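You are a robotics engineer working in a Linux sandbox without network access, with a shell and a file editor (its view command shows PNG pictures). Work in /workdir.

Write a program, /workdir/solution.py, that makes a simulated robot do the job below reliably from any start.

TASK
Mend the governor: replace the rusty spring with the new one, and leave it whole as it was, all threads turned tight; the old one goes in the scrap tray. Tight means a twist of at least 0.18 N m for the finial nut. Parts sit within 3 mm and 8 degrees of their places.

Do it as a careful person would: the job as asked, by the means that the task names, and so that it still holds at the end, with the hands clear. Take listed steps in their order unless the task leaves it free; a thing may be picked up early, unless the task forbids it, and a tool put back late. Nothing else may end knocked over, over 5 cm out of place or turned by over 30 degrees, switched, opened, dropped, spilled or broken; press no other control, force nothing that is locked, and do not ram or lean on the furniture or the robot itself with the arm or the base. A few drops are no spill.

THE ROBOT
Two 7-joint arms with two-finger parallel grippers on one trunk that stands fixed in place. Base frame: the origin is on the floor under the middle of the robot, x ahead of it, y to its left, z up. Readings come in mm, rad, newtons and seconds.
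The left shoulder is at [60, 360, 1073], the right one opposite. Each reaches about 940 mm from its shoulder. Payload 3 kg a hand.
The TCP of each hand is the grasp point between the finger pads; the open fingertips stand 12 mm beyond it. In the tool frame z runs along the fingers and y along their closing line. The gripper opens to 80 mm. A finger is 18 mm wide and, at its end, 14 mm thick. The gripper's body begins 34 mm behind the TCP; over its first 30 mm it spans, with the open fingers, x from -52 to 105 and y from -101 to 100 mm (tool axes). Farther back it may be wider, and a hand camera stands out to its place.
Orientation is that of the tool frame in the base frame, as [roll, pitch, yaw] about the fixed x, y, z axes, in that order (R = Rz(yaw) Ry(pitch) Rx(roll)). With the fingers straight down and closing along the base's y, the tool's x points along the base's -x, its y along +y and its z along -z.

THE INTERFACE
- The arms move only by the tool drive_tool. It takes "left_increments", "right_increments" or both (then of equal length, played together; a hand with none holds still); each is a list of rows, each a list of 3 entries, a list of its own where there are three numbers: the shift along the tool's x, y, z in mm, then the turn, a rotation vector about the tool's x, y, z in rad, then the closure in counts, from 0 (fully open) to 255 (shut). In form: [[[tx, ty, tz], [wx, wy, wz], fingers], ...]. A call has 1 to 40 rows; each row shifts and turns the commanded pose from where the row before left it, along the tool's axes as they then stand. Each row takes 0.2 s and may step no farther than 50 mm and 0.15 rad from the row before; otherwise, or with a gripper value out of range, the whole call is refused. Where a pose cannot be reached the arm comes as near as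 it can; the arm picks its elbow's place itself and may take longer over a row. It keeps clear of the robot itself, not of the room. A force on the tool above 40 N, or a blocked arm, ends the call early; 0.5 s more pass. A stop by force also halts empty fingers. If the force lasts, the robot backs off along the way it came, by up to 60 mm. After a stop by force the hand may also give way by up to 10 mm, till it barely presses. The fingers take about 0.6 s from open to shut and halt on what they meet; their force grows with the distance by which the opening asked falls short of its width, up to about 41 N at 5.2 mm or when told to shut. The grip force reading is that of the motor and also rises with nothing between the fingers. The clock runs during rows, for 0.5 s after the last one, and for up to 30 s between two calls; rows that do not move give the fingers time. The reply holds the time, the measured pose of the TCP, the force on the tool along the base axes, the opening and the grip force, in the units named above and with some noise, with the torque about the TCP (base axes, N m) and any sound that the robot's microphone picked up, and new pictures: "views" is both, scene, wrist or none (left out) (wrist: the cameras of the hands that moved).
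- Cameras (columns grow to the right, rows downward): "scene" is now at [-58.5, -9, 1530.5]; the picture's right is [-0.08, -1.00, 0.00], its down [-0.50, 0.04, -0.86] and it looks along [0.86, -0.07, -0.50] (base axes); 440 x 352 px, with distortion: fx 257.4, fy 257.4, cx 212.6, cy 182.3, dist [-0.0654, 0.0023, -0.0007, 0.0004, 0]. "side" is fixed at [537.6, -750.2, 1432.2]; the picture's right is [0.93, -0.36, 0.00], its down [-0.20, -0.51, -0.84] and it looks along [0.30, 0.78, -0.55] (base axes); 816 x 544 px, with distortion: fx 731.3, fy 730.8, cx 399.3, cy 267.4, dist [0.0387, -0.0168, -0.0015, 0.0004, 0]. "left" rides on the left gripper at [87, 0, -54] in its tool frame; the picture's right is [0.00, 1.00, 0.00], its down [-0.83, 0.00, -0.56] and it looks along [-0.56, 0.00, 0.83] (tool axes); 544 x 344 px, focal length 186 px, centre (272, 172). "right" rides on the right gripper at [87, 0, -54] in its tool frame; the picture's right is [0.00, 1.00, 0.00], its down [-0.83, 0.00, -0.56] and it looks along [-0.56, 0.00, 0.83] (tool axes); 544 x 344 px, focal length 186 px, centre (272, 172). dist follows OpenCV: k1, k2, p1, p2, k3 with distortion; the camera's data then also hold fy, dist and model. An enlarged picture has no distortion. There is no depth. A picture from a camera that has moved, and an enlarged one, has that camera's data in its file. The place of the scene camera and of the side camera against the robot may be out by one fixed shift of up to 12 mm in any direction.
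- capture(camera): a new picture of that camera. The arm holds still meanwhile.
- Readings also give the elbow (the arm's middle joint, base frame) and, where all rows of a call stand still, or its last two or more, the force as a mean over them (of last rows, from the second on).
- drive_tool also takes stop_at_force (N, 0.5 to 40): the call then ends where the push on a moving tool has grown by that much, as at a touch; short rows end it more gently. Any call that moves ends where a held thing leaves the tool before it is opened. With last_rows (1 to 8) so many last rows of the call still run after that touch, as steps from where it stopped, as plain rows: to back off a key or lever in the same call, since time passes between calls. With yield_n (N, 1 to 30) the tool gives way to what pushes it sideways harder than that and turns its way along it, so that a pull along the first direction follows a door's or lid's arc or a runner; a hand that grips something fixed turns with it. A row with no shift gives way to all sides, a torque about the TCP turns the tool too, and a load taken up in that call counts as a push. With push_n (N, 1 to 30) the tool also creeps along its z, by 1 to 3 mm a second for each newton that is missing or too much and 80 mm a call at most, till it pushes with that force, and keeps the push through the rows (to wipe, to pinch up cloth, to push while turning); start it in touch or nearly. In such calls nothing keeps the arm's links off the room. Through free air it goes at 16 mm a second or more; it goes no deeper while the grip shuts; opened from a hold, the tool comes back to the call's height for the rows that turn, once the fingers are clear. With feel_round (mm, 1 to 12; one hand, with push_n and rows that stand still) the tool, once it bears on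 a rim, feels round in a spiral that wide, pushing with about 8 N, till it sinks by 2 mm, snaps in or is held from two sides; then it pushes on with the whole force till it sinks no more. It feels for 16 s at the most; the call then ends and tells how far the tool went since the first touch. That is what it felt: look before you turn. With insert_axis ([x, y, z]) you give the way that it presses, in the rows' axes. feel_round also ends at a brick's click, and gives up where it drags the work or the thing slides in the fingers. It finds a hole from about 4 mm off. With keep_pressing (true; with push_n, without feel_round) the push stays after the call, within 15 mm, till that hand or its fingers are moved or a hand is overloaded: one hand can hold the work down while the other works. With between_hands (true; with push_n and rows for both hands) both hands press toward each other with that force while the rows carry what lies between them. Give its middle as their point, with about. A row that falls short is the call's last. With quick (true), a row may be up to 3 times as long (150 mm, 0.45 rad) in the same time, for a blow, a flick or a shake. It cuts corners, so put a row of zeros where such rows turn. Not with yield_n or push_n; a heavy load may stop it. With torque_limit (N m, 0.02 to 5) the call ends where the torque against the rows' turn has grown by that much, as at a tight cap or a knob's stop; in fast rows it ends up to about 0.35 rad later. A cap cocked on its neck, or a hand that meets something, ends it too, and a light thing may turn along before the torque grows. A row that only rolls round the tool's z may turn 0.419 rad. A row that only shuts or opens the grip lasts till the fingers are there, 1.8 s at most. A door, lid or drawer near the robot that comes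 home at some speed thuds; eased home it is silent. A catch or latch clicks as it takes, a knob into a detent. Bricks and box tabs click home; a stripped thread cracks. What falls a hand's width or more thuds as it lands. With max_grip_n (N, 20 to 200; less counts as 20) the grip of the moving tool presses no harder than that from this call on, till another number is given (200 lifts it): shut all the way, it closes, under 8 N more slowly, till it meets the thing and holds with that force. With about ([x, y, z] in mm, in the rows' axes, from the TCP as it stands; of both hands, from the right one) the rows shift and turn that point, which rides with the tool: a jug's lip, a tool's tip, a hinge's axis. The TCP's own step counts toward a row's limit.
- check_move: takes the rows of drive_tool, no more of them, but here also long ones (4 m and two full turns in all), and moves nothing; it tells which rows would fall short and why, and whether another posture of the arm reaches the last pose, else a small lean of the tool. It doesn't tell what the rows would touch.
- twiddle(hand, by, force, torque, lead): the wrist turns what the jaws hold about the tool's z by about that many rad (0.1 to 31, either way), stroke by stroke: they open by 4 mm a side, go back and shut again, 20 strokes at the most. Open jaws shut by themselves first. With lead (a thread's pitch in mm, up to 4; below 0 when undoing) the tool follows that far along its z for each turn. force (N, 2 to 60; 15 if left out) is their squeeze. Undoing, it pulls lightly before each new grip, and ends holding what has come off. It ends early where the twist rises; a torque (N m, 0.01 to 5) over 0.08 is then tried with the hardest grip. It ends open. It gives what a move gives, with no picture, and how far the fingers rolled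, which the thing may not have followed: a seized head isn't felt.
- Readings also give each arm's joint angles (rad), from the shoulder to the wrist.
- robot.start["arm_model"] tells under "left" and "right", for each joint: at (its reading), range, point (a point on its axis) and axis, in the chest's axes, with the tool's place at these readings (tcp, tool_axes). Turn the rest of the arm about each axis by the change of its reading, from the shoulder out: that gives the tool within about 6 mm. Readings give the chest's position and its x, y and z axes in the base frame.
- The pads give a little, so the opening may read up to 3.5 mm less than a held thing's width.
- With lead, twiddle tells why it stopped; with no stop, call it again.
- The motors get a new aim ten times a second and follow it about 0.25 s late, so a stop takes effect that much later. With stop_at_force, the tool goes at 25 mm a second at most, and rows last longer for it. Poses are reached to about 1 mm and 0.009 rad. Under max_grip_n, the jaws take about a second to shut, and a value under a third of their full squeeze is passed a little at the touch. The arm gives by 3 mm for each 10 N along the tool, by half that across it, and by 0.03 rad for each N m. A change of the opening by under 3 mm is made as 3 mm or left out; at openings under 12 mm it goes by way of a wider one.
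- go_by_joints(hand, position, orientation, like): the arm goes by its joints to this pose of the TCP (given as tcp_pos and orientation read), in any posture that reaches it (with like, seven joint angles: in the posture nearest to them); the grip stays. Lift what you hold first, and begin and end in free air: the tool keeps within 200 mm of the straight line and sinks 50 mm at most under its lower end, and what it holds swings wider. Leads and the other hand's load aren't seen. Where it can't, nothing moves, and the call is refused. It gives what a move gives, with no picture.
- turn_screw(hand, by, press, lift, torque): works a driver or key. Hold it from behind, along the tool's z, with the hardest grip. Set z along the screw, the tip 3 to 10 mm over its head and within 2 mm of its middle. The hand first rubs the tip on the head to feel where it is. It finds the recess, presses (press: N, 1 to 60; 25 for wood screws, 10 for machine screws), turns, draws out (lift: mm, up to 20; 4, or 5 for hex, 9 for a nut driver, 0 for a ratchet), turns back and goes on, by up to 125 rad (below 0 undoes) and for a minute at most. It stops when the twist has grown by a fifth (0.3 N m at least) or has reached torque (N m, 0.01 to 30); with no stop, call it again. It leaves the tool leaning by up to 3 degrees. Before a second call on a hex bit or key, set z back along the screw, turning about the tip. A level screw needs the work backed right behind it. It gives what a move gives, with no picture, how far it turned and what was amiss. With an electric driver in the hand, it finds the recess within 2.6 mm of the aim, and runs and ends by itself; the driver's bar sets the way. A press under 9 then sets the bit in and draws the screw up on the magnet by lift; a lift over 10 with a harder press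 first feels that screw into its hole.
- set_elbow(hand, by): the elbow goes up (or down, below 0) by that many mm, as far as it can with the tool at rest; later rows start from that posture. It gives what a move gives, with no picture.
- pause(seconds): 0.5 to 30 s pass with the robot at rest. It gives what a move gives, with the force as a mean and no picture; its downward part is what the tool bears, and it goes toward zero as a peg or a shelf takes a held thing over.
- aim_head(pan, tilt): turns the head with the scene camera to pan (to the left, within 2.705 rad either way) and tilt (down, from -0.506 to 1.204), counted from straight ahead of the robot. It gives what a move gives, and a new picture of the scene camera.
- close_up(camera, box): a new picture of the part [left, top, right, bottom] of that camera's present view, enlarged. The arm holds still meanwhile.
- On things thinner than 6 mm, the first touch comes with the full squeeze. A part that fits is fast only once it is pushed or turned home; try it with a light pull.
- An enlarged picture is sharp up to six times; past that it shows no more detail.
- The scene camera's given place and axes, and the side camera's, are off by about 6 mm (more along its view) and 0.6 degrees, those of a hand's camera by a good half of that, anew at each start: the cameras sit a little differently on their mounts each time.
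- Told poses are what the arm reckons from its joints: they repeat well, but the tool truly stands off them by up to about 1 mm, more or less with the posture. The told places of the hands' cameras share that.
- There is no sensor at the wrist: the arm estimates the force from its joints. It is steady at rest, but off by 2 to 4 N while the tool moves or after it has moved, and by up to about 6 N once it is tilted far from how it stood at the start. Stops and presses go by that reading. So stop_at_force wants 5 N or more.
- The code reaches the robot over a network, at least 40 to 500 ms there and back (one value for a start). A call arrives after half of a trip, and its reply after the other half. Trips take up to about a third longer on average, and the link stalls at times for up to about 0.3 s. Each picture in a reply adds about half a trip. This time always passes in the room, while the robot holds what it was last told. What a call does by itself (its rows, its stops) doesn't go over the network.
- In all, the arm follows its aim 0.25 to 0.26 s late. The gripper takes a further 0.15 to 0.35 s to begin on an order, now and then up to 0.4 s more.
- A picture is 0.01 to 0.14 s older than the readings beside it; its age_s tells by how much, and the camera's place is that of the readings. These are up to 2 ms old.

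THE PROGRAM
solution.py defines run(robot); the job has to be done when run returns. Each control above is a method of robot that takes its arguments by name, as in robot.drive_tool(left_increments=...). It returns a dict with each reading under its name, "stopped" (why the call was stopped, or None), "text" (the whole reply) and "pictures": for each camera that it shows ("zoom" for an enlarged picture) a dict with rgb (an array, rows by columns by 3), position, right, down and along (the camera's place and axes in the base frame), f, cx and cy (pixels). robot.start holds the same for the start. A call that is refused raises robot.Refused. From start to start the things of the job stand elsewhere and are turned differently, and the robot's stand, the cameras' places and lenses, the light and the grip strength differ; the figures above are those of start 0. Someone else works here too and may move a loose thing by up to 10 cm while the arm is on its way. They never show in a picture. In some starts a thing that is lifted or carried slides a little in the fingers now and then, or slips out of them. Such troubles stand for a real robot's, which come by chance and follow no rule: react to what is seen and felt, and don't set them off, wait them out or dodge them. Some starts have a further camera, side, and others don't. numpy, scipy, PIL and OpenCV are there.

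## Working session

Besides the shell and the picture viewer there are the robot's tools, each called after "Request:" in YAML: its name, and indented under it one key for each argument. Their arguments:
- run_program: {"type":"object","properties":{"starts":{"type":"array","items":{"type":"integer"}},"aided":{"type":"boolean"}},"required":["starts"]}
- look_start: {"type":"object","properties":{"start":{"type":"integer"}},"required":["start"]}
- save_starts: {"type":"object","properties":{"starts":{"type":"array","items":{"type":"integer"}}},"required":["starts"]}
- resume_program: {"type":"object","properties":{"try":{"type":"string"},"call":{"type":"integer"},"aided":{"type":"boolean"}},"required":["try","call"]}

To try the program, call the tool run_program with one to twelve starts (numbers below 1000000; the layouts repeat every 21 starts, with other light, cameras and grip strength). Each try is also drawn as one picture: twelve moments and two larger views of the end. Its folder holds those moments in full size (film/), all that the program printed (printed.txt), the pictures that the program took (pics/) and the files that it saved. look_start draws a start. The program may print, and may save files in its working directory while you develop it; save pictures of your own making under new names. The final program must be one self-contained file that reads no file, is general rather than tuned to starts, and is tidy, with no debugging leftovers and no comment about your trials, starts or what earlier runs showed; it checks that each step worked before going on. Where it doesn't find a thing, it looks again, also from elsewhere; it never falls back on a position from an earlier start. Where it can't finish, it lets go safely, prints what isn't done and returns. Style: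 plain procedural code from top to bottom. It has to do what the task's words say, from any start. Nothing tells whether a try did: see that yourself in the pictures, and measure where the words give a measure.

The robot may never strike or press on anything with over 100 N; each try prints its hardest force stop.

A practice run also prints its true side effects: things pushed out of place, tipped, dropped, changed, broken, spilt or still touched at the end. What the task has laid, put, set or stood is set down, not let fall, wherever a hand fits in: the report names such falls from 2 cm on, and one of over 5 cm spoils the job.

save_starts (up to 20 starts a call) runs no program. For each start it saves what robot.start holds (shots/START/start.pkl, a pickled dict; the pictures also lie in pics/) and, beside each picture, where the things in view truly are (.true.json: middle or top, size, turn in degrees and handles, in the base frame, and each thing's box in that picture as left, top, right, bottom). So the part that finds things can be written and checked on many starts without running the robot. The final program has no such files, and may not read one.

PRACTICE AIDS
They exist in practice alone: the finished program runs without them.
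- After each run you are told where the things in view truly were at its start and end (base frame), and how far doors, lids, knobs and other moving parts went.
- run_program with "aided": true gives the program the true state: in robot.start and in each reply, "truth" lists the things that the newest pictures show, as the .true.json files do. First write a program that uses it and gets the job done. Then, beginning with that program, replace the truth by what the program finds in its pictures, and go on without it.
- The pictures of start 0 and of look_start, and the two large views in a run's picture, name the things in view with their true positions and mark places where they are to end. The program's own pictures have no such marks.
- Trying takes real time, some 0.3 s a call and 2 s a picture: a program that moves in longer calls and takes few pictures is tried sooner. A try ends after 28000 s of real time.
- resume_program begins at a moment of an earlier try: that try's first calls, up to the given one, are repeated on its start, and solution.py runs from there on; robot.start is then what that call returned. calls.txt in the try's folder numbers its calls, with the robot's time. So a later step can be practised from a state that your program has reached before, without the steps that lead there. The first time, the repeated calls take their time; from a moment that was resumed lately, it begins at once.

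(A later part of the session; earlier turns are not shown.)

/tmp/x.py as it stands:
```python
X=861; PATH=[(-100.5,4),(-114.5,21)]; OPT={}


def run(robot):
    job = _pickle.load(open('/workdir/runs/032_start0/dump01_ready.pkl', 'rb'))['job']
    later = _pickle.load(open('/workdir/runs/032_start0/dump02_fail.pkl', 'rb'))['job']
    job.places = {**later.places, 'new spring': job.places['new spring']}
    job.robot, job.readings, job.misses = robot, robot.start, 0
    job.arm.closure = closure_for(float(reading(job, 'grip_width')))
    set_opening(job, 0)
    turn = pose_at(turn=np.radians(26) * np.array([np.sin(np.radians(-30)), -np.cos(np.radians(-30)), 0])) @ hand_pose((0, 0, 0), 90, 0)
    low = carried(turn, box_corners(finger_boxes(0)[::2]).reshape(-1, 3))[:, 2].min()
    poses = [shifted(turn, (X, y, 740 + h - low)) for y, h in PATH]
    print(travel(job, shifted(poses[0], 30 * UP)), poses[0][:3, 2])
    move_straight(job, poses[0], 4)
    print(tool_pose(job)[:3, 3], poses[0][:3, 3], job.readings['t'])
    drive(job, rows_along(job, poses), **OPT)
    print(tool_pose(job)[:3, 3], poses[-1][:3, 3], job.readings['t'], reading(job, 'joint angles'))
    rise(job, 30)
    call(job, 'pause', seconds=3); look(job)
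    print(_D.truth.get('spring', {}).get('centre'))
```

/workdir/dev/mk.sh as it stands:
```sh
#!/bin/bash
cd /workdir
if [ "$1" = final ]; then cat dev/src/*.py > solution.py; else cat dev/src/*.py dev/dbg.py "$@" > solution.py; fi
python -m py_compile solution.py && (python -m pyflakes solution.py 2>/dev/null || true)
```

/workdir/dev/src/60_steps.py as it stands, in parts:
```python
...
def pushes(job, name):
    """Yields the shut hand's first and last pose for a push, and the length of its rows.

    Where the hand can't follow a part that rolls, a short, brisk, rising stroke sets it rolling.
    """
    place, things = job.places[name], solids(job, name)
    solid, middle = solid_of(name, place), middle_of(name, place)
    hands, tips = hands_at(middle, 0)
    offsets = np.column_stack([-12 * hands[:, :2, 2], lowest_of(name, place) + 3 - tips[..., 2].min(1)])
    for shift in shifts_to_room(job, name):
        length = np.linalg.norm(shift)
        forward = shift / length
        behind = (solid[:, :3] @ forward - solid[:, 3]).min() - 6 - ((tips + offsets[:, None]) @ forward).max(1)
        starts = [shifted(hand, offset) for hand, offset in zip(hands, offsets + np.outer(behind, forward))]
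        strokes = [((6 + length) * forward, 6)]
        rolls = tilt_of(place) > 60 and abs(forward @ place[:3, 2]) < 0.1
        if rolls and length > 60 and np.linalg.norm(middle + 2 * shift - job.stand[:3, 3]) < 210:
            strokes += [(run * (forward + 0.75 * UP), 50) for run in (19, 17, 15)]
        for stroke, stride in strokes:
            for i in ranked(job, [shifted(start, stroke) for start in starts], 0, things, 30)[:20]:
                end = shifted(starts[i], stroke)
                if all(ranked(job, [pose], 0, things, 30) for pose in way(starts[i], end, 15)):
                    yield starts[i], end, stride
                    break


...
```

```bash
cd /workdir; cat dev/src/40_vision.py dev/src/42_fit.py dev/src/44_map.py
```

```text
# ---------------------------------------------------------------- pictures

def colour_cast(rgb):
    """Bench, floor and walls are grey, so the commonest colour is the camera's own cast."""
    colours = rgb.reshape(-1, 3) + 1.0
    return np.median(colours / colours.mean(1, keepdims=True), axis=0)


def view_of(picture, cast=None, mount=np.eye(4)):
    """A picture with its camera's pose, which mount corrects, and its colours made neutral."""
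    pose = pose_at(picture["position"])
    axes = np.column_stack([picture["right"], picture["down"], picture["along"]])
    pose[:3, :3] = Rotation.from_matrix(axes).as_matrix()
    cast = colour_cast(picture["rgb"]) if cast is None else cast
    rgb = cv2.GaussianBlur((picture["rgb"] / cast / 255).astype(np.float32), (0, 0), 0.6)
    return SimpleNamespace(told=pose, pose=pose @ mount, rgb=rgb, cast=cast, covers=[], f=picture["f"],
                           centre=np.array([picture["cx"], picture["cy"]]), dist=picture.get("dist", (0, 0)))


def pixels(view, points):
    local = (points - view.pose[:3, 3]) @ view.pose[:3, :3]
    flat = local[..., :2] / np.maximum(local[..., 2:], 1.0)
    square = np.minimum((flat ** 2).sum(-1, keepdims=True), 2.0)
    return flat * (1 + view.dist[0] * square + view.dist[1] * square ** 2) * view.f + view.centre


def sampled(image, places, outside=0.0):
    flat = places.reshape(-1, 2)
    values = ndimage.map_coordinates(image, [flat[:, 1], flat[:, 0]], order=1, cval=outside)
    return values.reshape(places.shape[:-1])


def tint(view, colour):
    """How much each pixel is of this colour, from 0 to 1."""
    hsv = cv2.cvtColor(view.rgb + 0.02, cv2.COLOR_RGB2HSV)
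    low, high = HUES[colour]
    off = np.abs(wrapped(hsv[..., 0] - (low + high) / 2, 360)) - (high - low) / 2
    return np.clip(1 - off / 6, 0, 1) * np.clip((hsv[..., 1] - 0.15) / 0.35, 0, 1)


def spot_governor(views):
    """The foot of the likeliest brass and copper column on a dark pedestal, and how likely it is."""
    step = 7
    grid = lattice(np.arange(250, 1000, step), np.arange(-550, 550, step), np.arange(650, 1060, step))
    feet = grid[:, :, :-30]

    def layer(volume, bottom, top):
        slices = [volume[:, :, k:k + feet.shape[2]] for k in range(bottom // step, top // step + 1)]
        return np.maximum(np.mean(slices, axis=0), 0)

    def blurred(image, sigma):
        return cv2.GaussianBlur(image, (0, 0), sigma)

    total = 0
    for view in views:
        warm, grey, places = tint(view, "warm"), view.rgb.mean(2) + 0.01, pixels(view, grid)
        column = sampled(blurred(warm, 1) - blurred(warm, 10), places)
        dark = sampled(np.clip(1 - blurred(grey, 1) / blurred(grey, 15), -0.3, 0.5) * (1 - warm), places)
        score = np.cbrt(layer(dark, 0, 42) * layer(column, 70, 119) * layer(column, 175, 189))
        total = total + ndimage.uniform_filter(ndimage.maximum_filter(score, 3), 3)
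    return feet[np.unravel_index(total.argmax(), total.shape)], total.max()


# ---------------------------------------------------------------- laying models over pictures

def sight(view, colour, pieces, covers):
    """A model to be found in a view: its convex pieces of this colour, and those that may hide them."""
    layers = np.dstack([tint(view, colour), view.rgb]).astype(np.float32)
    return SimpleNamespace(view=view, layers=layers, pieces=pieces, covers=covers)


def outline(seen, pose):
    """Points of the model that lie on its free outline in the picture, and the outward normals there."""
    shapes = [carried(pose, piece) for piece in seen.pieces + seen.covers] + seen.view.covers
    hulls = []
    for shape in shapes:
        flat = pixels(seen.view, shape)
        order = cv2.convexHull(flat.astype(np.float32), returnPoints=False).ravel()
        sides = flat[np.roll(order, -1)] - flat[order]
        lengths = np.linalg.norm(sides, axis=1) + 1e-9
        hulls.append((order, flat[order], sides[:, ::-1] * [1, -1] / lengths[:, None], lengths))
    points, normals = [], []
    for piece, (order, _, outward, lengths) in zip(seen.pieces, hulls):
        run = np.concatenate([[0], np.cumsum(lengths)])
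        stops = np.linspace(0, run[-1], int(np.clip(run[-1] / 3, 24, 120)), endpoint=False)
        along = np.column_stack([np.interp(stops, run, column) for column in piece[np.append(order, order[0])].T])
        places = pixels(seen.view, carried(pose, along))
        free = ((places > 3) & (places < np.array(seen.layers.shape[1::-1]) - 4)).all(1)
        for other, corners, sides, _ in hulls:
            if other is not order:
                free &= (places @ sides.T - (corners * sides).sum(1)).max(1) > 1.5
        points.append(along[free])
        normals.append(outward[np.searchsorted(run, stops, "right") - 1][free])
    return np.vstack(points), np.vstack(normals)


def edges(seen, places, normals, reach):
    """For each place the offset of the best edge along its normal (pixels), and how clear that edge is."""
    step = max(0.6, reach / 12)
    count = int(reach / step) + 4
    offsets = np.arange(-count, count + 1) * step
    lines = (places[:, None] + offsets[:, None] * normals[:, None]).astype(np.float32)
    profiles = cv2.remap(seen.layers, lines[..., 0], lines[..., 1], cv2.INTER_LINEAR, borderMode=cv2.BORDER_REPLICATE)
    drop = ndimage.correlate1d(profiles, [0.2, 0.4, 0.4, 0, -0.4, -0.4, -0.2], axis=1)[:, 3:-3]
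    contrast = np.linalg.norm(drop[..., 1:], axis=2) / (profiles[:, 3:-3, 1:].mean(2).mean(1, keepdims=True) + 0.2)
    strength = np.maximum(drop[..., 0] + 0.5 * np.tanh(contrast), 0)
    best = (strength * np.exp(-0.4 * (offsets[3:-3] / reach) ** 2))[:, 1:-1].argmax(1) + 1
    before, peak, after = (strength[np.arange(len(best)), best + k] for k in (-1, 0, 1))
    fraction = np.clip(0.5 * (after - before) / np.maximum(2 * peak - before - after, 1e-6), -1, 1)
    return offsets[3:-3][best] + fraction * step, peak


def fit(sights, place, spread, reaches):
    """The state for which the outlines lie on edges, sought within each reach (mm) in turn.

    place(state, view) gives the model's pose. The state begins as zeros, and spread says how far
    each entry may be expected to move. Returns it with the share of the outlines that was found.
    """
    free = np.diag(spread)[np.flatnonzero(spread)]
    units, found = np.zeros(len(free)), 0.0
    for reach in reaches:
        errors, rates, weights, slack = [], [], [], []
        for seen in sights:
            view, state = seen.view, units @ free
            pose = place(state, view)
            points, normals = outline(seen, pose)
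            if len(points) < 5:
                continue
            places = pixels(view, carried(pose, points))
            scale = view.f / max((carried(pose, points.mean(0)) - view.pose[:3, 3]) @ view.pose[:3, 2], 20)
            offsets, strength = edges(seen, places, normals, max(reach * scale, 2.0))
            nudged = [pixels(view, carried(place(state + nudge, view), points)) for nudge in free / 100]
            rates.append(((np.array(nudged) - places) * normals).sum(2).T * 100 / scale)
            errors.append(offsets / scale)
            weights.append(np.clip(strength / 0.5, 0, 1) ** 2)
            slack.append(np.full(len(points), 0.3 + 0.5 / scale))
        if not errors:
            return units @ free, 0.0
        errors, rates, weights, slack = (np.concatenate(rows) for rows in (errors, rates, weights, slack))
        step = np.zeros(len(units))
        for width in (1.0, 0.5, 0.25, 0.15):
            trust = weights / (1 + ((errors - rates @ step) / np.maximum(width * reach, slack / 2)) ** 2) ** 2
            trust = trust / (4 * slack) ** 2
            step = np.linalg.solve(rates.T * trust @ rates + np.eye(len(units)), rates.T * trust @ errors - units)
        units += step
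        found = np.mean((np.abs(errors - rates @ step) < slack + 0.4) * weights)
    return units @ free, found


def best_pose(name, views, guesses, spread, axes=np.eye(3)):
    """The thing's pose near one of the guesses that suits the views best, and how well it does.

    spread is that of its shifts along the axes and of its turns about them.
    """
    sights = [sight(view, THINGS[name].colour, *shape_of(name)) for view in views]

    def refined(guess, reaches):
        def place(state, view=None):
            pivot = pose_at(middle_of(name, guess))
            return pivot @ pose_at(axes @ state[:3], axes @ state[3:]) @ shifted(guess, -pivot[:3, 3])

        state, found = fit(sights, place, spread, reaches)
        return place(state), found

    size = 2 if name == "tray" else 1
    rough = sorted((refined(guess, (8 * size, 5 * size, 3 * size)) for guess in guesses), key=lambda trial: -trial[1])
    return max((refined(pose, (3, 2, 1.5, 1)) for pose, _ in rough[:3]), key=lambda trial: trial[1])


def slid_onto_colour(name, views, guesses):
    """The guesses, each slid over the bench to where its pieces meet most of their colour."""
    shifts = lattice(np.arange(-12, 13), np.arange(-12, 13), [0]).reshape(-1, 1, 3) * (3.5 if name == "head" else 1)
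    cores = np.array([piece.mean(0) for piece in shape_of(name)[0]])
    images = [cv2.GaussianBlur(tint(view, THINGS[name].colour), (0, 0), 12) for view in views]

    def colour(pose):
        return np.prod([sampled(image, pixels(view, carried(pose, cores) + shifts)) + 0.05
                        for view, image in zip(views, images)], axis=(0, 2))

    return [shifted(pose, shifts[colour(pose).argmax(), 0]) for pose in guesses]


def lying_pose(name, views, spot):
    """How the thing lies near this spot of the bench, and how well the views bear that out."""
    thing = THINGS[name]
    guesses = [resting(name, spot + 2 * UP, heading, tilt) for tilt in thing.rests
               for heading in range(0, 360 if tilt else thing.period or 1, 20 if thing.period else 30)]
    if name == "head":
        guesses = slid_onto_colour(name, views, guesses)
    pose, found = best_pose(name, views, guesses, [6, 6, 5, 0, 0, 0.3])
    flat = best_pose(name, views, [shifted(pose, (spot[2] - lowest_of(name, pose)) * UP)], [3, 3, 0, 0, 0, 0.1])
    propped = best_pose(name, views, [pose], [2, 2, 2, 0.15, 0.15, 0.1])
    return max((flat, 0.12), ((pose, found), 0.08), (propped, 0), key=lambda trial: trial[0][1] + trial[1])[0]


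def rough_governor(views, foot):
    """The governor's foot near this one and the turn of its head, from where the views show brass."""
    grid = foot + lattice(np.arange(-24, 25, 3), np.arange(-24, 25, 3), np.arange(-45, 46, 4)).reshape(-1, 3)
    images = [cv2.GaussianBlur(tint(view, "brass"), (0, 0), 3) for view in views]

    def brass(offset):
        return np.mean([sampled(image, pixels(view, grid + offset)) for view, image in zip(views, images)], axis=0)

    yaws = np.radians(np.arange(0, 120, 6))
    heads = [pose_at(UP * THINGS["head"].seat, UP * yaw) for yaw in yaws]
    scores = [np.prod([brass(ball) for ball in carried(head, BALL_CENTRES)], axis=0) for head in heads]
    turn, cell = np.unravel_index(np.argmax(scores * brass(UP * SPINDLE_TIP)), (len(yaws), len(grid)))
    return pose_at(grid[cell], UP * (yaws[turn] - np.radians(30)))


def fit_with_camera(views, colour, pieces, covers, pose, spread):
    """Fits a model's place and yaw together with the camera's true seat on the hand."""
    def place(state, view):
        camera = view.told @ pose_at(state[4:7], state[7:])
        return view.pose @ np.linalg.inv(camera) @ pose @ pose_at(state[:3], UP * state[3])

    sights = [sight(view, colour, pieces, covers) for view in views]
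    state, found = fit(sights, place, [*spread, 4, 4, 4, 0.005, 0.005, 0.005], (9, 7, 5, 3, 2, 1, 1))
    return pose @ pose_at(state[:3], UP * state[3]), pose_at(state[4:7], state[7:]), found


# ---------------------------------------------------------------- the bench around the governor

def rays(view, places):
    directions = np.column_stack([(places - view.centre) / view.f, np.ones(len(places))]) @ view.pose[:3, :3].T
    return directions / np.linalg.norm(directions, axis=1, keepdims=True)


def marked_points(first, second):
    """The places of marks that can be followed from one picture to a second, taken close by."""
    one, two = (np.uint8(np.clip(110 * view.rgb.mean(2) / view.rgb.mean(), 0, 255)) for view in (first, second))
    marks = cv2.goodFeaturesToTrack(one, 900, 0.01, 3)
    there = cv2.calcOpticalFlowPyrLK(one, two, marks, None, winSize=(9, 9), maxLevel=3)[0]
    back = cv2.calcOpticalFlowPyrLK(two, one, there, None, winSize=(9, 9), maxLevel=3)[0]
    steady = np.linalg.norm(back - marks, axis=2)[:, 0] < 0.4
    u, v = rays(first, marks[steady, 0]), rays(second, there[steady, 0])
    base, normal = second.pose[:3, 3] - first.pose[:3, 3], np.cross(u, v)
    square = (normal ** 2).sum(1) + 1e-12
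    depth = (np.cross(base, v) * normal).sum(1) / square
    good = (square > 0.04 ** 2) & (depth > 0) & (np.abs(normal @ base) / np.sqrt(square) < 0.004 * depth)
    return first.pose[:3, 3] + u[good] * depth[good, None]


def tall_things(pairs, stand):
    """Balls that cover what rises from the bench around the governor, such as the leaflet."""
    points = np.vstack([marked_points(*pair) for pair in pairs])
    distance, height = np.linalg.norm((points - stand[:3, 3])[:, :2], axis=1), points[:, 2] - stand[2, 3]
    points = points[(distance > 90) & (distance < 520) & (height > 60) & (height < 300)]
    points = points[cKDTree(points).query_ball_point(points, 35, return_length=True) >= 5]
    return np.vstack([balls_at(np.unique(np.round(points / 6), axis=0) * 6, 10.0), board_through(points, stand[2, 3])])


def board_through(points, bench):
    """Balls that fill a flat board, such as the leaflet, on which many of the points lie."""
    if len(points) < 20:
        return np.zeros((0, 4))
    trios = points[np.random.default_rng(0).integers(len(points), size=(400, 3))]
    normals = np.cross(trios[:, 1] - trios[:, 0], trios[:, 2] - trios[:, 0])
    steep = np.linalg.norm(normals[:, :2], axis=1, keepdims=True) > np.abs(normals[:, 2:])
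    normals /= np.linalg.norm(normals, axis=1, keepdims=True) + 1e-9
    on_board = steep & (np.abs(np.einsum("tpi,ti->tp", points - trios[:, :1], normals)) < 5)
    marks = points[on_board[on_board.sum(1).argmax()]]
    if len(marks) < 15:
        return np.zeros((0, 4))
    centre = marks.mean(0)
    normal = np.linalg.svd(marks - centre)[2][2]
    across = np.cross(UP, normal) / np.linalg.norm(normal[:2])
    rising = np.cross(normal, across) / np.cross(normal, across)[2]
    sideways = (marks - centre) @ across
    grid = lattice(np.arange(sideways.min() - 40, sideways.max() + 50, 12), np.arange(0, 280, 11) + bench - centre[2])
    return balls_at(centre + grid @ [across, rising], 10.0)


def seen_from_above(views, images, cells, covers=()):
    """The images' values at these cells, one layer for each view; nan where a view doesn't show the cell."""
    layers = []
    for view, image in zip(views, images):
        image = image.astype(np.float32)
        for cover in chain(view.covers, covers):
            hull = cv2.convexHull(np.int32(np.clip(pixels(view, cover), -9999, 9999).round()))
            cv2.fillConvexPoly(image, hull, float("nan"))
        layers.append(sampled(image, pixels(view, cells), np.nan))
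    return np.array(layers)


def share_of(layers):
    return np.nansum(layers, axis=0) / np.maximum(np.isfinite(layers).sum(0), 1.5)


def bench_cells(job, height=0.0):
    steps = np.arange(-390, 391, 3)
    return job.stand[:3, 3] + lattice(steps, steps, [height])[:, :, 0]


def map_bench(job, views):
    """Notes how much bare bench there is around each cell, and where low things lie."""
    cells, covers = bench_cells(job), known_pieces(job)
    near = np.linalg.norm(cells - job.stand[:3, 3], axis=2) < 170
    greys = seen_from_above(views, [view.rgb.mean(2) for view in views], cells, covers)
    colours = seen_from_above(views, [np.ptp(view.rgb, axis=2) / (view.rgb.max(2) + 0.05) for view in views], cells)
    shades = greys / np.array([np.nanmedian(grey[near]) for grey in greys])[:, None, None]
    plain = np.where(np.isfinite(greys), (colours < 0.14) & (shades > 0.6), np.nan)
    job.bare = 3 * ndimage.distance_transform_edt(ndimage.median_filter(share_of(plain) > 0.45, 3))
    job.clutter = balls_at(cells[::2, ::2][job.bare[::2, ::2] == 0] + 15 * UP, 5.0)


def likely_places(job, name, views, covers):
    """Spots on the bench where these views show the thing's colour; those first where it is new."""
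    cells = bench_cells(job, 14)
    shares = (share_of(seen_from_above(each, [tint(view, THINGS[name].colour) for view in each], cells, hidden))
              for each, hidden in ((views, covers), (job.first_views, ())))
    now, before = (ndimage.gaussian_filter(share, 7 if name == "tray" else 2) for share in shares)
    peaks = (now == ndimage.maximum_filter(now, 13)) & (now > 0.08)
    spots, top = cells[peaks][np.argsort((0.8 * before - now)[peaks])], job.stand[:3, 3] + 200 * UP
    return [spot - 14 * UP for spot in spots if rod_gap(top, 0.93 * spot + 0.07 * top, 0, job.tall) > 0]


def pulley_side(stand, views):
    """Of the three turns of the stand that suit the head, the one with light bolts on a dark plate."""
    greys = [view.rgb.min(2) / np.median(view.rgb) for view in views]
    bolts = BOLTS[:, None] + np.vstack([ring(2, 0, 4), ring(8, 0, 12)])

    def contrast(turn):
        shades = seen_from_above(views, greys, carried(turn, bolts))
        return np.nanmedian(shades[..., :4].mean(2) - np.median(shades[..., 4:], axis=2))

    return max((stand @ pose_at(turn=UP * np.radians(angle)) for angle in (0, 120, 240)), key=contrast)
```

```bash
cd /workdir; cat dev/src/50_motion.py dev/src/55_look.py; cat dev/dbg.py; cat dev/x_flick.py; cat /tmp/x_l0.py
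```

```text
# ---------------------------------------------------------------- moving

def call(job, control, **arguments):
    reply = getattr(job.robot, control)(**arguments)
    if "t" in reply:
        job.readings = reply
    return reply


def reading(job, name):
    return np.array(job.readings[f"{job.hand}_{name}"], float)


def tool_pose(job):
    return pose_at(reading(job, "tcp_pos"), Rotation.from_euler("xyz", reading(job, "orientation")).as_rotvec())


def way(start, goal, stride, spin=0.0):
    """Poses in even steps from start to goal; the hand rolls the way round that is nearest to spin."""
    first, last = leaning(-start[:3, 2]), leaning(-goal[:3, 2])
    spin += wrapped(spin_of(goal) - spin_of(start) - spin)
    shift = goal[:3, 3] - start[:3, 3]
    count = int(max(np.linalg.norm(shift) / stride, (abs(spin) + np.linalg.norm(last - first)) / 0.13)) + 1
    return [pose_at(start[:3, 3] + part * shift, first + part * (last - first))
            @ hand_pose((0, 0, 0), np.degrees(spin_of(start) + part * spin), 0)
            for part in np.linspace(0, 1, count + 1)]


def rows_along(job, poses):
    steps = [np.linalg.inv(before) @ after for before, after in zip(poses, poses[1:])]
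    return [[step[:3, 3].tolist(), Rotation.from_matrix(step[:3, :3]).as_rotvec().tolist(), job.arm.closure]
            for step in steps]


def drive(job, rows, **options):
    """Plays the rows and returns why they were stopped, or None."""
    for first in range(0, len(rows), 40):
        reply = call(job, "drive_tool", **{f"{job.hand}_increments": rows[first:first + 40]}, **options)
        if reply["stopped"]:
            return reply["stopped"]
    return None


def move_straight(job, goal, stride=20, **options):
    return drive(job, rows_along(job, way(tool_pose(job), goal, stride)), **options)


def closure_for(opening):
    return int(round(255 * (1 - opening / 80)))


def set_opening(job, opening):
    job.arm.closure = closure_for(opening)
    drive(job, [[[0, 0, 0], [0, 0, 0], job.arm.closure]])


def within_reach(job, poses):
    """Asks the robot whether the arm would follow these poses, which begin at its present one."""
    keep = np.unique(np.linspace(0, len(poses) - 1, 40).round().astype(int))
    reply = job.robot.check_move(**{f"{job.hand}_increments": rows_along(job, [poses[i] for i in keep])})
    return not reply.get(f"{job.hand} hand would fall short")


def way_is_free(job, legs, things):
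    """Follows the legs with the arm's model and tries hand, arm and load against the things.

    The first leg, which rises, may be as tight as its start; those that go across keep more room.
    """
    joints, opening, room = reading(job, "joint angles")[None], float(reading(job, "grip_width")), [1.0]
    at_start = clearances(job, legs[0][0], joints[0], opening, things)
    for leg, needed in zip(legs, (np.minimum(at_start, 0) - 1, 6, 6, 6, -1)):
        for pose in leg[1:]:
            joints, room = postures(job.arm, pose[None], joints, 6, 0.0 if room[0] > 0.15 else 0.7)
            if room[0] < -0.3 or (clearances(job, pose, joints[0], opening, things) < needed).any():
                return False
            if job.held and gap_between(solid_of(job.held, pose @ job.in_hand), things) < np.max(needed):
                return False
    return True


def toward_shoulder(job, point):
    line = (job.arm.points[0] - point) * [1, 1, 0]
    return line / np.linalg.norm(line)


def raised(job, pose, level):
    """The pose lifted to this level at least, and drawn in as far as the arm's length then asks."""
    lifted = shifted(pose, UP * max(level - pose[2, 3], 0))
    before, after = (carried(each, -207 * UP) - job.arm.points[0] for each in (pose, lifted))
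    flat_reach = np.sqrt(max(max(790 ** 2, before @ before) - after[2] ** 2, 0))
    return shifted(lifted, max(np.linalg.norm(after[:2]) - flat_reach, 0) * toward_shoulder(job, pose[:3, 3]))


def plan_route(job, goal, onward):
    """Legs that go up, across and down to the goal, no higher than needed; None if there are none."""
    start, things, shoulder = tool_pose(job), solids(job), job.arm.points[0]
    joints, _ = natural_postures(job.arm, goal[None])
    spin = (joints[0, 6] - reading(job, "joint angles")[6]) * np.sign(job.arm.axes[6, 2])
    spin += wrapped(bearing(goal[:3, 3] - shoulder) - bearing(start[:3, 3] - shoulder))
    lowest = max(min(start[2, 3], goal[2, 3]), job.bench + 100)
    for draw, level in product((0, 100), np.arange(lowest, max(lowest, job.bench + 340) + 1, 30)):
        high = [raised(job, pose, level) for pose in (start, goal)]
        drawn = [shifted(pose, draw * toward_shoulder(job, pose[:3, 3])) for pose in high]
        stops = [start, high[0], *drawn, high[1], goal]
        stride = 20 if job.held or level < job.bench + 280 else 35
        legs = [way(stops[i], stops[i + 1], stride, spin if i == 2 else 0.0) for i in range(5)]
        poses = [start] + [pose for leg in legs + [way(goal, onward, 20)] for pose in leg[1:]]
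        if way_is_free(job, legs, things) and within_reach(job, poses):
            return [leg for leg in legs if not np.allclose(leg[0], leg[-1], atol=1e-3)]
    return None


def lift_elbow(job):
    """The elbow drifts aside as the hand rolls; this brings it back up."""
    joints, room = natural_postures(job.arm, tool_pose(job)[None])
    sunk = arm_chain(job.arm, joints)[1][0, 3] - arm_chain(job.arm, reading(job, "joint angles")[None])[1][0, 3]
    if room[0] > 0 and np.linalg.norm(sunk) > 70 and sunk[2] > 5:
        call(job, "set_elbow", hand=job.hand, by=float(sunk[2]))


def travel(job, goal, onward=None):
    """Goes through free air to the goal, if the arm could go onward from there; tells whether it arrived."""
    lift_elbow(job)
    legs = plan_route(job, goal, goal if onward is None else onward)
    if legs is None:
        return False
    for leg in legs:
        if drive(job, rows_along(job, leg)):
            return False
    return np.linalg.norm(tool_pose(job)[:3, 3] - goal[:3, 3]) < 5


def ranked(job, poses, opening, things, lift=0.0, wishes=0.0):
    """The indices of the poses that the hand can take and rise from, the roomiest first."""
    poses = np.array(poses)
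    corners = box_corners(np.concatenate([HAND_BOXES, finger_boxes(opening)])).reshape(-1, 3)
    clear = np.flatnonzero((poses[:, 2, :3] @ corners.T).min(1) + poses[:, 2, 3] > job.bench + 1)
    if not len(clear):
        return []
    poses, wishes = poses[clear], np.broadcast_to(wishes, len(poses))[clear]
    joints, room = natural_postures(job.arm, poses)
    if lift:
        room = np.minimum(room, postures(job.arm, poses + pose_at(lift * UP) - np.eye(4), joints, 15)[1])
        things = np.vstack([things - [0, 0, drop, 0] for drop in range(0, 121, 15)])
        things = things[things[:, 2] > job.bench]
    gaps = np.array([clearances(job, pose, angles, opening, things).min() if spare > 0.03 else -1.0
                     for pose, angles, spare in zip(poses, joints, room)])
    roll = np.abs(joints[:, 6] - reading(job, "joint angles")[6])
    merit = np.sqrt(np.clip(gaps, 0, 15) / 15) + np.minimum(room, 0.5) * 1.5 - 0.05 * roll + wishes
    return [clear[i] for i in np.argsort(-merit) if gaps[i] > 0]


def take_arm(job, hand):
    job.hand, job.arm = hand, job.arms[hand]


def rest_arm(job):
    """Brings the hand up and back to a place before its own shoulder."""
    side = np.sign(job.arm.points[0, 1])
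    if not travel(job, hand_pose(job.arm.points[0] + [330, 20 * side, 190], 180, 0)):
        move_straight(job, raised(job, tool_pose(job), job.bench + 340), 10, stop_at_force=10)


def change_arm(job, hand):
    if hand != job.hand:
        rest_arm(job)
        take_arm(job, hand)


def able_arms(job, ways, *arguments):
    """Changes in turn to each arm for which ways(job, ...) has something to offer, and yields there."""
    for hand in (job.main, job.helper):
        active = job.hand
        take_arm(job, hand)
        able = next(ways(job, *arguments), None)
        take_arm(job, active)
        if able:
            change_arm(job, hand)
            yield


# ---------------------------------------------------------------- looking with the hand's camera

def eye_of(start, hand):
    """The hand's camera: its told seat on the tool, and the correction to that once it is known."""
    view = view_of(start["pictures"][hand])
    tool = pose_at(start[f"{hand}_tcp_pos"], Rotation.from_euler("xyz", start[f"{hand}_orientation"]).as_rotvec())
    return SimpleNamespace(seat=np.linalg.inv(tool) @ view.told, mount=np.eye(4), cast=view.cast, f=view.f,
                           centre=view.centre)


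def camera_at(job, tool):
    eye = job.eyes[job.hand]
    return SimpleNamespace(pose=tool @ eye.seat @ eye.mount, f=eye.f, centre=eye.centre, dist=(0, 0))


def look(job, point=None, span=100):
    """A new view: all that the camera sees, or so many mm round the point, enlarged."""
    eye, tool = job.eyes[job.hand], tool_pose(job)
    if point is None:
        picture = call(job, "capture", camera=job.hand)["pictures"][job.hand]
    else:
        camera = camera_at(job, tool)
        depth = (point - camera.pose[:3, 3]) @ camera.pose[:3, 2]
        half = eye.centre * np.clip(span / 2 / depth * eye.f / eye.centre[1], 1 / 6, 0.9)
        middle = np.clip(pixels(camera, point), half, 2 * eye.centre - half)
        box = np.concatenate([middle - half, middle + half]).astype(int).tolist()
        picture = call(job, "close_up", camera=job.hand, box=box)["pictures"]["zoom"]
    view = view_of(picture, eye.cast, eye.mount)
    view.covers = list(carried(tool, box_corners(finger_boxes(float(reading(job, "grip_width"))))))
    return view


def circle_over(job, centre, height):
    """Turns the hand over the centre so that its camera faces four ways, and yields at each."""
    toward = toward_shoulder(job, centre)
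    sense = np.sign(job.arm.axes[6, 2])
    rolled = np.sign(reading(job, "joint angles")[6] - job.arm.limits[6].mean()) or 1
    for turn in rolled * sense * np.array([135, 45, -45, -135]):
        heading = np.degrees(bearing(toward)) - 45 * sense + turn
        if travel(job, hand_pose(centre + 70 * toward + height * UP, heading, 0)):
            yield


def span_of(name):
    return {"tray": 170, "head": 85}.get(name, 50)


def two_views(job, name, point, span):
    """Enlarged views of a thing at this point, from two sides that nothing hides."""
    things, views = solids(job, name), []
    heights = (170, 240) if name == "tray" else (90, 150, 230)
    poses = [hand_pose(point + back * toward_shoulder(job, point) + height * UP, heading, 0)
             for back, height, heading in product((0, 70, 150), heights, range(0, 360, 30))]

    def worth(pose):
        camera = camera_at(job, pose)
        eye = camera.pose[:3, 3]
        line = (eye - point) / np.linalg.norm(eye - point)
        across, down = pixels(camera, point) / camera.centre - 1
        if abs(across) > 0.6 or not -0.7 < down < 0.1 or rod_gap(point + 35 * line, eye, 18, things) < 0:
            return -9.0
        apart = min([0.9] + [np.linalg.norm(line + rays(view, pixels(view, point)[None])) for view in views])
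        hidden = max(-rod_gap(point + 15 * line, eye, 12, things), 0)
        return 3 * apart - np.linalg.norm(eye - point) / 150 - 2 * abs(line[2] - 0.8) - hidden / 12

    for _ in range(2):
        order = ranked(job, poses, float(reading(job, "grip_width")), solids(job), 0, [worth(pose) for pose in poses])
        if any(travel(job, poses[i]) for i in order[:5]):
            views.append(look(job, point, span))
    return views


def seen_on_spindle(job, name):
    """Looks whether a part that was lost over the spindle is on it, and notes it if so."""
    seat = seat_of(job, name)
    turns = np.arange(0, 2, 0.35) if name == "head" else [0]
    guesses = [seat @ pose_at(height * UP, turn * UP)
               for height, turn in product(np.arange(0, SPINDLE_TIP - THINGS[name].seat, 7), turns)]
    views = two_views(job, name, middle_of(name, seat), 120)
    pose, found = best_pose(name, views, guesses, [0.5, 0.5, 4, 0.02, 0.02, 0.2])
    if found > SURE and pose[2, 3] > seat[2, 3] - 3:
        job.places[name] = pose
    return name in job.places


def find(job, name, views=()):
    """Seeks a thing, in these views first and then from other places, and notes its pose."""
    job.places.pop(name, None)
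    for turn, offset in enumerate(((0, 0, 0), (-60, 90, 30), (-60, -90, 30), (0, 0, 0))):
        if job.lost_over_spindle and seen_on_spindle(job, name):
            return
        views = views or [look(job) for _ in circle_over(job, job.stand[:3, 3] + offset, 300)]
        if len(views) > 2:
            map_bench(job, views)
            for spot in likely_places(job, name, views, known_pieces(job) if turn < 3 else ())[:3]:
                pose, found = lying_pose(name, two_views(job, name, spot + 14 * UP, 45 + span_of(name)), spot)
                if found > SURE:
                    job.places[name] = pose
                    return
        views = ()
    raise RuntimeError(f"the {name} is nowhere to be seen")


def learn_eye(job, name):
    """Finds how the helping hand's camera sits from a part whose pose is known; forgets that if it is gone."""
    pose = job.places[name]
    views = two_views(job, name, middle_of(name, pose), 110)
    _, mount, found = fit_with_camera(views, THINGS[name].colour, *shape_of(name), pose, [0.5, 0.5, 0.5, 0])
    if found > SURE:
        job.eyes[job.hand].mount = mount
    else:
        del job.places[name]
    return name in job.places


def confirm(job, name):
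    """Looks from where the hand is whether the thing is at its noted pose; corrects or forgets that."""
    pose = job.places.pop(name)
    view = look(job, middle_of(name, pose), 30 + span_of(name))
    spread = [0.5, 0.5, 4, 0, 0, 0.1] if on_spindle(job, pose) else [4, 4, 0.3, 0, 0, 0.15]
    job.lost_over_spindle = on_spindle(job, pose)
    pose, found = best_pose(name, [view], [pose], spread)
    if found > SURE - 0.1:
        job.places[name] = pose
    return name in job.places


def fit_governor(job, views, stand):
    """Finds the whole governor's pose and the seat of the camera that took these views."""
    head, nut = pose_at(UP * THINGS["head"].seat, UP * np.radians(30)), pose_at(UP * THINGS["nut"].seat)
    (balls, hubs), (knobs, _) = shape_of("head"), shape_of("nut")
    pieces = [carried(head, ball) for ball in balls] + [carried(nut, knob) for knob in knobs]
    covers = [carried(head, hub) for hub in hubs] + [drum(13.5, 72, 120), drum(17.5, 64, 72)]
    job.stand, job.eyes[job.hand].mount, found = fit_with_camera(views, "brass", pieces, covers, stand, [5, 5, 10, 0.1])
    job.bench = job.stand[2, 3]
    return found


def survey(job, foot):
    """Measures the governor near this foot and maps the bench; returns the views, or None if it isn't there."""
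    job.stand, job.bench, job.tall = pose_at(foot), foot[2], balls_at(foot + 160 * UP, 70)
    pairs, close = [], []
    for _ in circle_over(job, foot, 335):
        high = look(job)
        move_straight(job, shifted(tool_pose(job), -45 * UP))
        pairs.append((high, look(job)))
        close.append(look(job, foot + 150 * UP, 110))
    if len(pairs) < 3 or fit_governor(job, close, rough_governor([high for high, _ in pairs], foot)) < SURE:
        return None
    views = job.first_views = [view for pair in pairs for view in pair]

    def make_map():
        for view in views:
            view.pose = view.told @ job.eyes[job.hand].mount
        job.stand = pulley_side(job.stand, views)
        job.tall = tall_things(pairs, job.stand)
        job.places = {name: seat_of(job, name) for name in ("rusty spring", "sleeve", "head", "nut")}
        map_bench(job, views)

    make_map()
    for tilt, height in ((0, 250), (48, 240)):
        poses = [hand_pose(job.stand[:3, 3] + height * UP, heading, tilt) for heading in range(0, 360, 10)]
        if any(travel(job, poses[i]) for i in ranked(job, poses, 80, solids(job))[:5]):
            close.append(look(job, job.stand[:3, 3] + 150 * UP))
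    fit_governor(job, close, job.stand)
    make_map()
    return views


def find_governor(job):
    """Spots the governor, chooses the arm that suits it and surveys it; looks round if it must."""
    views = [view_of(job.robot.start["pictures"][camera]) for camera in ("scene", "left", "right")]
    for pan in (0.5, -0.5, 0.0):
        foot, _ = spot_governor(views)
        job.bench = foot[2]
        job.main, job.helper = sorted(job.arms, key=lambda hand: abs(
            np.linalg.norm((foot - job.arms[hand].points[0])[:2]) - 690))
        take_arm(job, job.helper)
        change_arm(job, job.main)
        surveyed = survey(job, foot)
        if surveyed:
            return surveyed
        views.append(look(job))
        rest_arm(job)
        views.append(view_of(call(job, "aim_head", pan=pan, tilt=0.8)["pictures"]["scene"]))
    raise RuntimeError("the governor is nowhere to be seen")


# ================= development logging (not part of the final program)
import time as _time, pickle as _pickle
np.set_printoptions(precision=1, suppress=True, linewidth=200)
_D = SimpleNamespace(truth={}, n=0, log=open('log.txt', 'w'), job=None, depth=0)
_TN = {'new spring': 'spring', 'rusty spring': 'rusty spring', 'sleeve': 'governor sleeve', 'head': 'three-ball governor head', 'nut': 'finial nut', 'tray': 'scrap tray'}
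def _log(*a):
    t = _D.job.readings.get('t', 0) if _D.job else 0
    print(f"{t:6.1f} #{_D.calls:3d}", '  ' * _D.depth, *a, file=_D.log, flush=True)
_D.calls = 0
_call = call
def call(job, control, **kw):
    _D.job = job
    r = _call(job, control, **kw); _D.calls += 1
    if r.get('truth'):
        tr = r['truth']; tr = tr['things'] if isinstance(tr, dict) and 'things' in tr else tr
        _D.truth = {t['name']: t for t in tr}
    if r.get('stopped') or control in ('twiddle', 'set_elbow') or 'feel_round' in kw or 'heard' in r.get('text', '') or 'sound' in r.get('text', ''):
        extra = [l for l in r['text'].split('\n') if not l.startswith(('left_', 'right_', 't:', 'chest', 'head', 'left joints', 'right joints'))]
        _log('  >', control, {k: v for k, v in kw.items() if 'increments' not in k and k != 'insert_axis'}, 'tcp', reading(job, 'tcp_pos'), 'w', reading(job, 'grip_width'), 'F', reading(job, 'contact_force'), '|', ' '.join(extra).replace('the force on the tool changed by as much as was asked', 'touch').replace('; the commanded pose is now the measured one', '')[:300], reading(job, 'elbow') if control == 'set_elbow' else '')
    return r
_within = within_reach
def within_reach(job, poses):
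    ok = _within(job, poses); _D.calls += 1
    if not ok: _log('  check_move: short')
    return ok
_best = best_pose
def best_pose(name, views, guesses, spread, axes=np.eye(3)):
    pose, found = _best(name, views, guesses, spread, axes)
    t = _D.truth.get(_TN[name]); m = middle_of(name, pose); ex = ''
    if t and 'centre' in t: ex = f"| err {m - np.array(t['centre'])} true tilt {t.get('tilt')} yaw {t.get('yaw')}"
    _D.n += 1
    _log(f"  fit{_D.n} {name} found {found:.2f} mid {m} tilt {np.degrees(np.arccos(np.clip(pose[2,2],-1,1))):.1f} moved {m - middle_of(name, guesses[0])}", ex)
    ims = []
    for v in views:
        im = np.ascontiguousarray((np.clip(v.rgb, 0, 1) * 255).astype(np.uint8)[:, :, ::-1])
        pts, _ = outline(sight(v, THINGS[name].colour, *shape_of(name)), pose)
        for p in pixels(v, carried(pose, pts)): cv2.circle(im, (int(round(p[0] * 16)), int(round(p[1] * 16))), 12, (0, 255, 0), -1, cv2.LINE_AA, 4)
        cv2.putText(im, f"{_D.n} {name} {found:.2f}", (5, 25), 0, 0.8, (0, 255, 255), 2); ims.append(cv2.copyMakeBorder(im, 0, max(0, 400 - im.shape[0]), 0, 0, 0)[:400])
    if ims: cv2.imwrite(f'fit{_D.n:02d}.jpg', np.hstack(ims))
    _pickle.dump(dict(name=name, views=[SimpleNamespace(**{**vars(v), 'rgb': (np.clip(v.rgb, 0, 1.27) * 200).astype(np.uint8)}) for v in views], guesses=guesses, spread=spread, axes=axes, truth=t, pose=pose), open(f'fit{_D.n:02d}.pkl', 'wb'))
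    return pose, found
def _wrap(fname, show=None):
    f = globals()[fname]
    def g(job, *a, **k):
        _D.job = job; t0 = _time.process_time()
        _log(fname, *[x for x in a if isinstance(x, (str, int))]); _D.depth += 1
        try: r = f(job, *a, **k)
        finally: _D.depth -= 1
        if show: _log('  =', fname, show(job, r), f'cpu {_time.process_time() - t0:.1f}')
        return r
    globals()[fname] = g
def _hp(job):
    T = tool_pose(job); return f"tcp {T[:3,3]} tilt {np.degrees(np.arccos(np.clip(-T[2,2],-1,1))):.0f} head {np.degrees(spin_of(T)):.0f} q {np.array2string(reading(job,'joint angles'),precision=2)} w {reading(job,'grip_width')}"
_wrap('survey', lambda job, r: f"{job.hand} stand {job.stand[:3,3]} yaw {np.degrees(bearing(job.stand[:3,0])):.1f} mount {job.eyes[job.hand].mount[:3,3]}")
_wrap('pick', lambda job, r: f"held {job.held} " + _hp(job))
_wrap('carry', lambda job, r: (f"goal {r[:3,3]} " if r is not None else 'None ') + _hp(job))
_wrap('lower', lambda job, r: f"{r:.1f}")
_wrap('tighten', lambda job, r: r)
for _f in ('bring', 'find', 'set_down', 'put_on_spindle', 'put_in_tray', 'nudge', 'give_up'): _wrap(_f)
_travel = travel
def _dump(job, tag, **more):
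    _D.m = getattr(_D, 'm', 0) + 1
    if _D.m < 12: _pickle.dump(dict(job=SimpleNamespace(**{**{k: v for k, v in vars(job).items() if k != 'robot'}, 'readings': {k: v for k, v in job.readings.items() if k != 'pictures'}}), **more), open(f'dump{_D.m:02d}_{tag}.pkl', 'wb'))
    return _D.m
def travel(job, goal, *a):
    ok = _travel(job, goal, *a)
    if not ok: _log('  travel failed to', goal[:3, 3], 'dump', _dump(job, 'travel', goal=goal), _hp(job))
    e = reading(job, 'elbow')
    if abs(e[1]) > 490: _log('  elbow out', e)
    return ok
_bring = bring
def bring(job, *a):
    if a == ('nut', 'bench'): _dump(job, 'ready')
    try: return _bring(job, *a)
    except Exception:
        _D.m = min(getattr(_D, 'm', 0), 10); _dump(job, 'fail'); raise


def run(robot):
    job = _pickle.load(open('/workdir/runs/032_start0/dump01_ready.pkl', 'rb'))['job']
    later = _pickle.load(open('/workdir/runs/032_start0/dump02_fail.pkl', 'rb'))['job']
    job.places = {**later.places, 'new spring': job.places['new spring']}
    job.robot, job.readings, job.misses = robot, robot.start, 0
    job.arm.closure = closure_for(float(reading(job, 'grip_width')))
    set_opening(job, 0)
    turn = pose_at(turn=np.radians(26) * np.array([np.sin(np.radians(-30)), -np.cos(np.radians(-30)), 0])) @ hand_pose((0, 0, 0), 90, 0)
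    low = carried(turn, box_corners(finger_boxes(0)[::2]).reshape(-1, 3))[:, 2].min()
    poses = [shifted(turn, (X, y, 740 + h - low)) for y, h in PATH]
    print(travel(job, shifted(poses[0], 30 * UP)), poses[0][:3, 2])
    move_straight(job, poses[0], 4)
    print(tool_pose(job)[:3, 3], poses[0][:3, 3], job.readings['t'])
    drive(job, rows_along(job, poses), **OPT)
    print(tool_pose(job)[:3, 3], poses[-1][:3, 3], job.readings['t'], reading(job, 'joint angles'))
    rise(job, 30)
    call(job, 'pause', seconds=3); look(job)
    print(_D.truth.get('spring', {}).get('centre'))


def run(robot):
    job = _pickle.load(open('/workdir/runs/032_start0/dump01_ready.pkl', 'rb'))['job']
    later = _pickle.load(open('/workdir/runs/032_start0/dump02_fail.pkl', 'rb'))['job']
    spring = job.places['new spring']
    job.places = {**later.places, 'new spring': spring}
    job.robot, job.readings, job.misses = robot, robot.start, 0
    job.arm.closure = closure_for(float(reading(job, 'grip_width')))
    try:
        bring(job, 'new spring', 'spindle')
    except RuntimeError as e:
        print(e)
```

```bash
cd /workdir; (echo "X=861; PATH=[(-99.5,3),(-116.5,22.5)]; OPT={}"; cat dev/x_flick.py) > /tmp/x.py; dev/mk.sh /tmp/x.py; ls runs | tail -5; cat runs/040*/printed.txt
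```

```text
036_start0
037_start0
038_start0
039_start0
040_start0
True [ 0.4 -0.2 -0.9]
[ 861.1 -101.   761.9] [ 861.  -100.5  762.1] 608.4
[ 860.5 -114.6  778.1] [ 861.  -114.5  779.1] 609.5 [ 0.6  1.3 -0.5  0.9  0.1  0.7  2. ]
[871.0, -186.0, 751.0]
```

Request:
resume_program:
  try: "032_start0"
  call: 156
  aided: true

```text
start 0: the program ran to its end; ended at 615 s after 11 calls; force stops 0; side effects: none; picture: runs/041_start0/film.png
truly, at the start (base frame, mm): spring middle [866.0, -128.0, 751.0], turned -88.0 degrees; governor sleeve middle [800.0, -155.0, 850.0], turned -90.0 degrees; three-ball governor head middle [805.0, -155.0, 886.0], turned -90.0 degrees; finial nut middle [800.0, -155.0, 925.0], turned -90.0 degrees; rusty spring middle [800.0, -155.0, 826.0], turned -90.0 degrees; scrap tray top [735.0, -5.0, 744.0], turned -90.0 degrees; pressure gauge middle [650.0, 114.0, 749.0], turned -82.0 degrees; brown card box right front ear middle [680.0, 202.0, 741.0], turned to -0.0 degrees (shut 90.0, open 0.0); brown card box inner wall middle [633.0, 315.0, 741.0], turned to 0.0 degrees (shut 90.0, open 0.0)
truly, at the end (base frame, mm): spring middle [877.0, -200.0, 751.0], turned -82.0 degrees; governor sleeve middle [638.0, -245.0, 750.0], turned -110.0 degrees; three-ball governor head middle [672.0, -149.0, 766.0], turned -80.0 degrees; finial nut middle [710.0, -235.0, 753.0], turned -151.0 degrees; rusty spring middle [730.0, -12.0, 758.0], turned -138.0 degrees; scrap tray top [735.0, -5.0, 744.0], turned -90.0 degrees; scrap tray middle [735.0, -5.0, 752.0], turned -90.0 degrees; leaflet middle [1067.0, -163.0, 873.0], turned -89.0 degrees; peg board middle [765.0, -310.0, 750.0], turned -90.0 degrees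; red handwheel middle [825.0, 110.0, 749.0], turned -90.0 degrees; bronze injector middle [904.0, 114.0, 749.0], turned -78.0 degrees; steam whistle middle [741.0, 114.0, 749.0], turned -100.0 degrees; pressure gauge middle [650.0, 114.0, 749.0], turned -82.0 degrees; brown card box right back ear middle [858.0, 202.0, 741.0], turned to 0.0 degrees (shut 90.0, open 0.0); brown card box right side middle [770.0, 202.0, 741.0], turned to 0.0 degrees (shut 90.0, open 0.0); brown card box right lid wing middle [944.0, 212.0, 741.0], turned to 0.0 degrees (shut 90.0, open 0.0)
truly, parts that move: brown card box right front ear turns from 90 (shut) to 0 (open) degrees: -0 at the start, -0 to -0 on the way, -0 at the end; brown card box inner wall turns from 90 (shut) to 0 (open) degrees: 0 at the start, 0 to 0 on the way, 0 at the end; brown card box right side turns from 90 (shut) to 0 (open) degrees: 0 at the start, 0 to 0 on the way, 0 at the end; brown card box right back ear turns from 90 (shut) to 0 (open) degrees: 0 at the start, 0 to 0 on the way, 0 at the end; brown card box wall top turns from 90 (shut) to 0 (open) degrees: -0 at the start, -0 to -0 on the way, -0 at the end; brown card box right lid wing turns from 90 (shut) to 0 (open) degrees: 0 at the start, 0 to 0 on the way, 0 at the end
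True [ 0.4 -0.2 -0.9]
[860.4 -99.7 760.7] [861.  -99.5 761.1] 608.3
[ 860.9 -116.6  779.8] [ 861.  -116.5  780.6] 609.5 [ 0.6  1.3 -0.5  0.9  0.1  0.7  2. ]
[877.0, -200.0, 751.0]
```

```bash
cd /workdir; sed -i 's/strokes += \[(run \* (forward + 0.75 \* UP), 50) for run in (19, 17, 15)\]/strokes += [(run * (forward + 1.05 * UP), 50) for run in (19, 18, 17, 15)]/' dev/src/60_steps.py; grep -n "strokes +=" dev/src/60_steps.py; dev/mk.sh; cat dev/show.sh dev/last.sh dev/t_push2.py; python dev/t_push2.py 866 -128 2 2>&1 | tail -12
```

```text
120:            strokes += [(run * (forward + 1.05 * UP), 50) for run in (19, 18, 17, 15)]
#!/bin/bash
# show.sh run from_pattern n : compact log
sed -e 's/the commanded pose now lies on the row.s line, as far along as the tool got//' -e "s/{'hand': '[a-z]*', /{/" -e 's/ q \[[^]]*\]//' -e 's/ cpu [0-9.]*$//' -e 's/stopped in row/row/' /workdir/runs/$1/log.txt | awk -v a="$2" -v b="$3" '{n=$0; sub(/^ *[0-9.]+ #/,"",n); n=n+0; if (n>=a && n<=b) print}' | cut -c1-${4:-220}
#!/bin/bash
# usage: last.sh n_pics cols scale
cd /workdir; date; D=$(ls -d runs/* | tail -1); tail -1 $D/calls.txt; python3 dev/tile.py v/a.png $2 $3 $(ls $D/pics/*.png | tail -$1)
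exec(open('dev/t_dump.py').read().split("if __name__")[0])
job,d=load('runs/032_start0/dump01_ready.pkl'); f,_=load('runs/032_start0/dump02_fail.pkl'); job.places=f.places; job.misses=0; name='new spring'
job.places[name]=resting(name,np.array([float(sys.argv[1]),float(sys.argv[2]),job.bench]),float(sys.argv[3]),90)
t0=time.time(); print([tuple(s[:2].round().astype(int).tolist()) for s in shifts_to_room(job,name)], round(time.time()-t0))
for a,b,o in islice(pushes(job,name),4):
    print(o,a[:3,3],b[:3,3],'tilt',round(180-tilt_of(a)),'toward',round(np.degrees(bearing(a[:3,2]))),'head',round(np.degrees(spin_of(a))),f'{time.time()-t0:.0f}s',flush=True)
[(-3, 90), (-2, 55), (3, -90), (30, 1), (2, -55), (1, -30), (1, -15), (15, 1), (-15, -1), (-1, 30), (55, 2), (-1, 15)] 29
50 [860.55 -99.67 760.76] [ 861.14 -116.66  778.61] tilt 26 toward -30 head 90 94s
50 [860.55 -99.67 760.76] [ 861.07 -114.66  776.51] tilt 26 toward -30 head 90 101s
```

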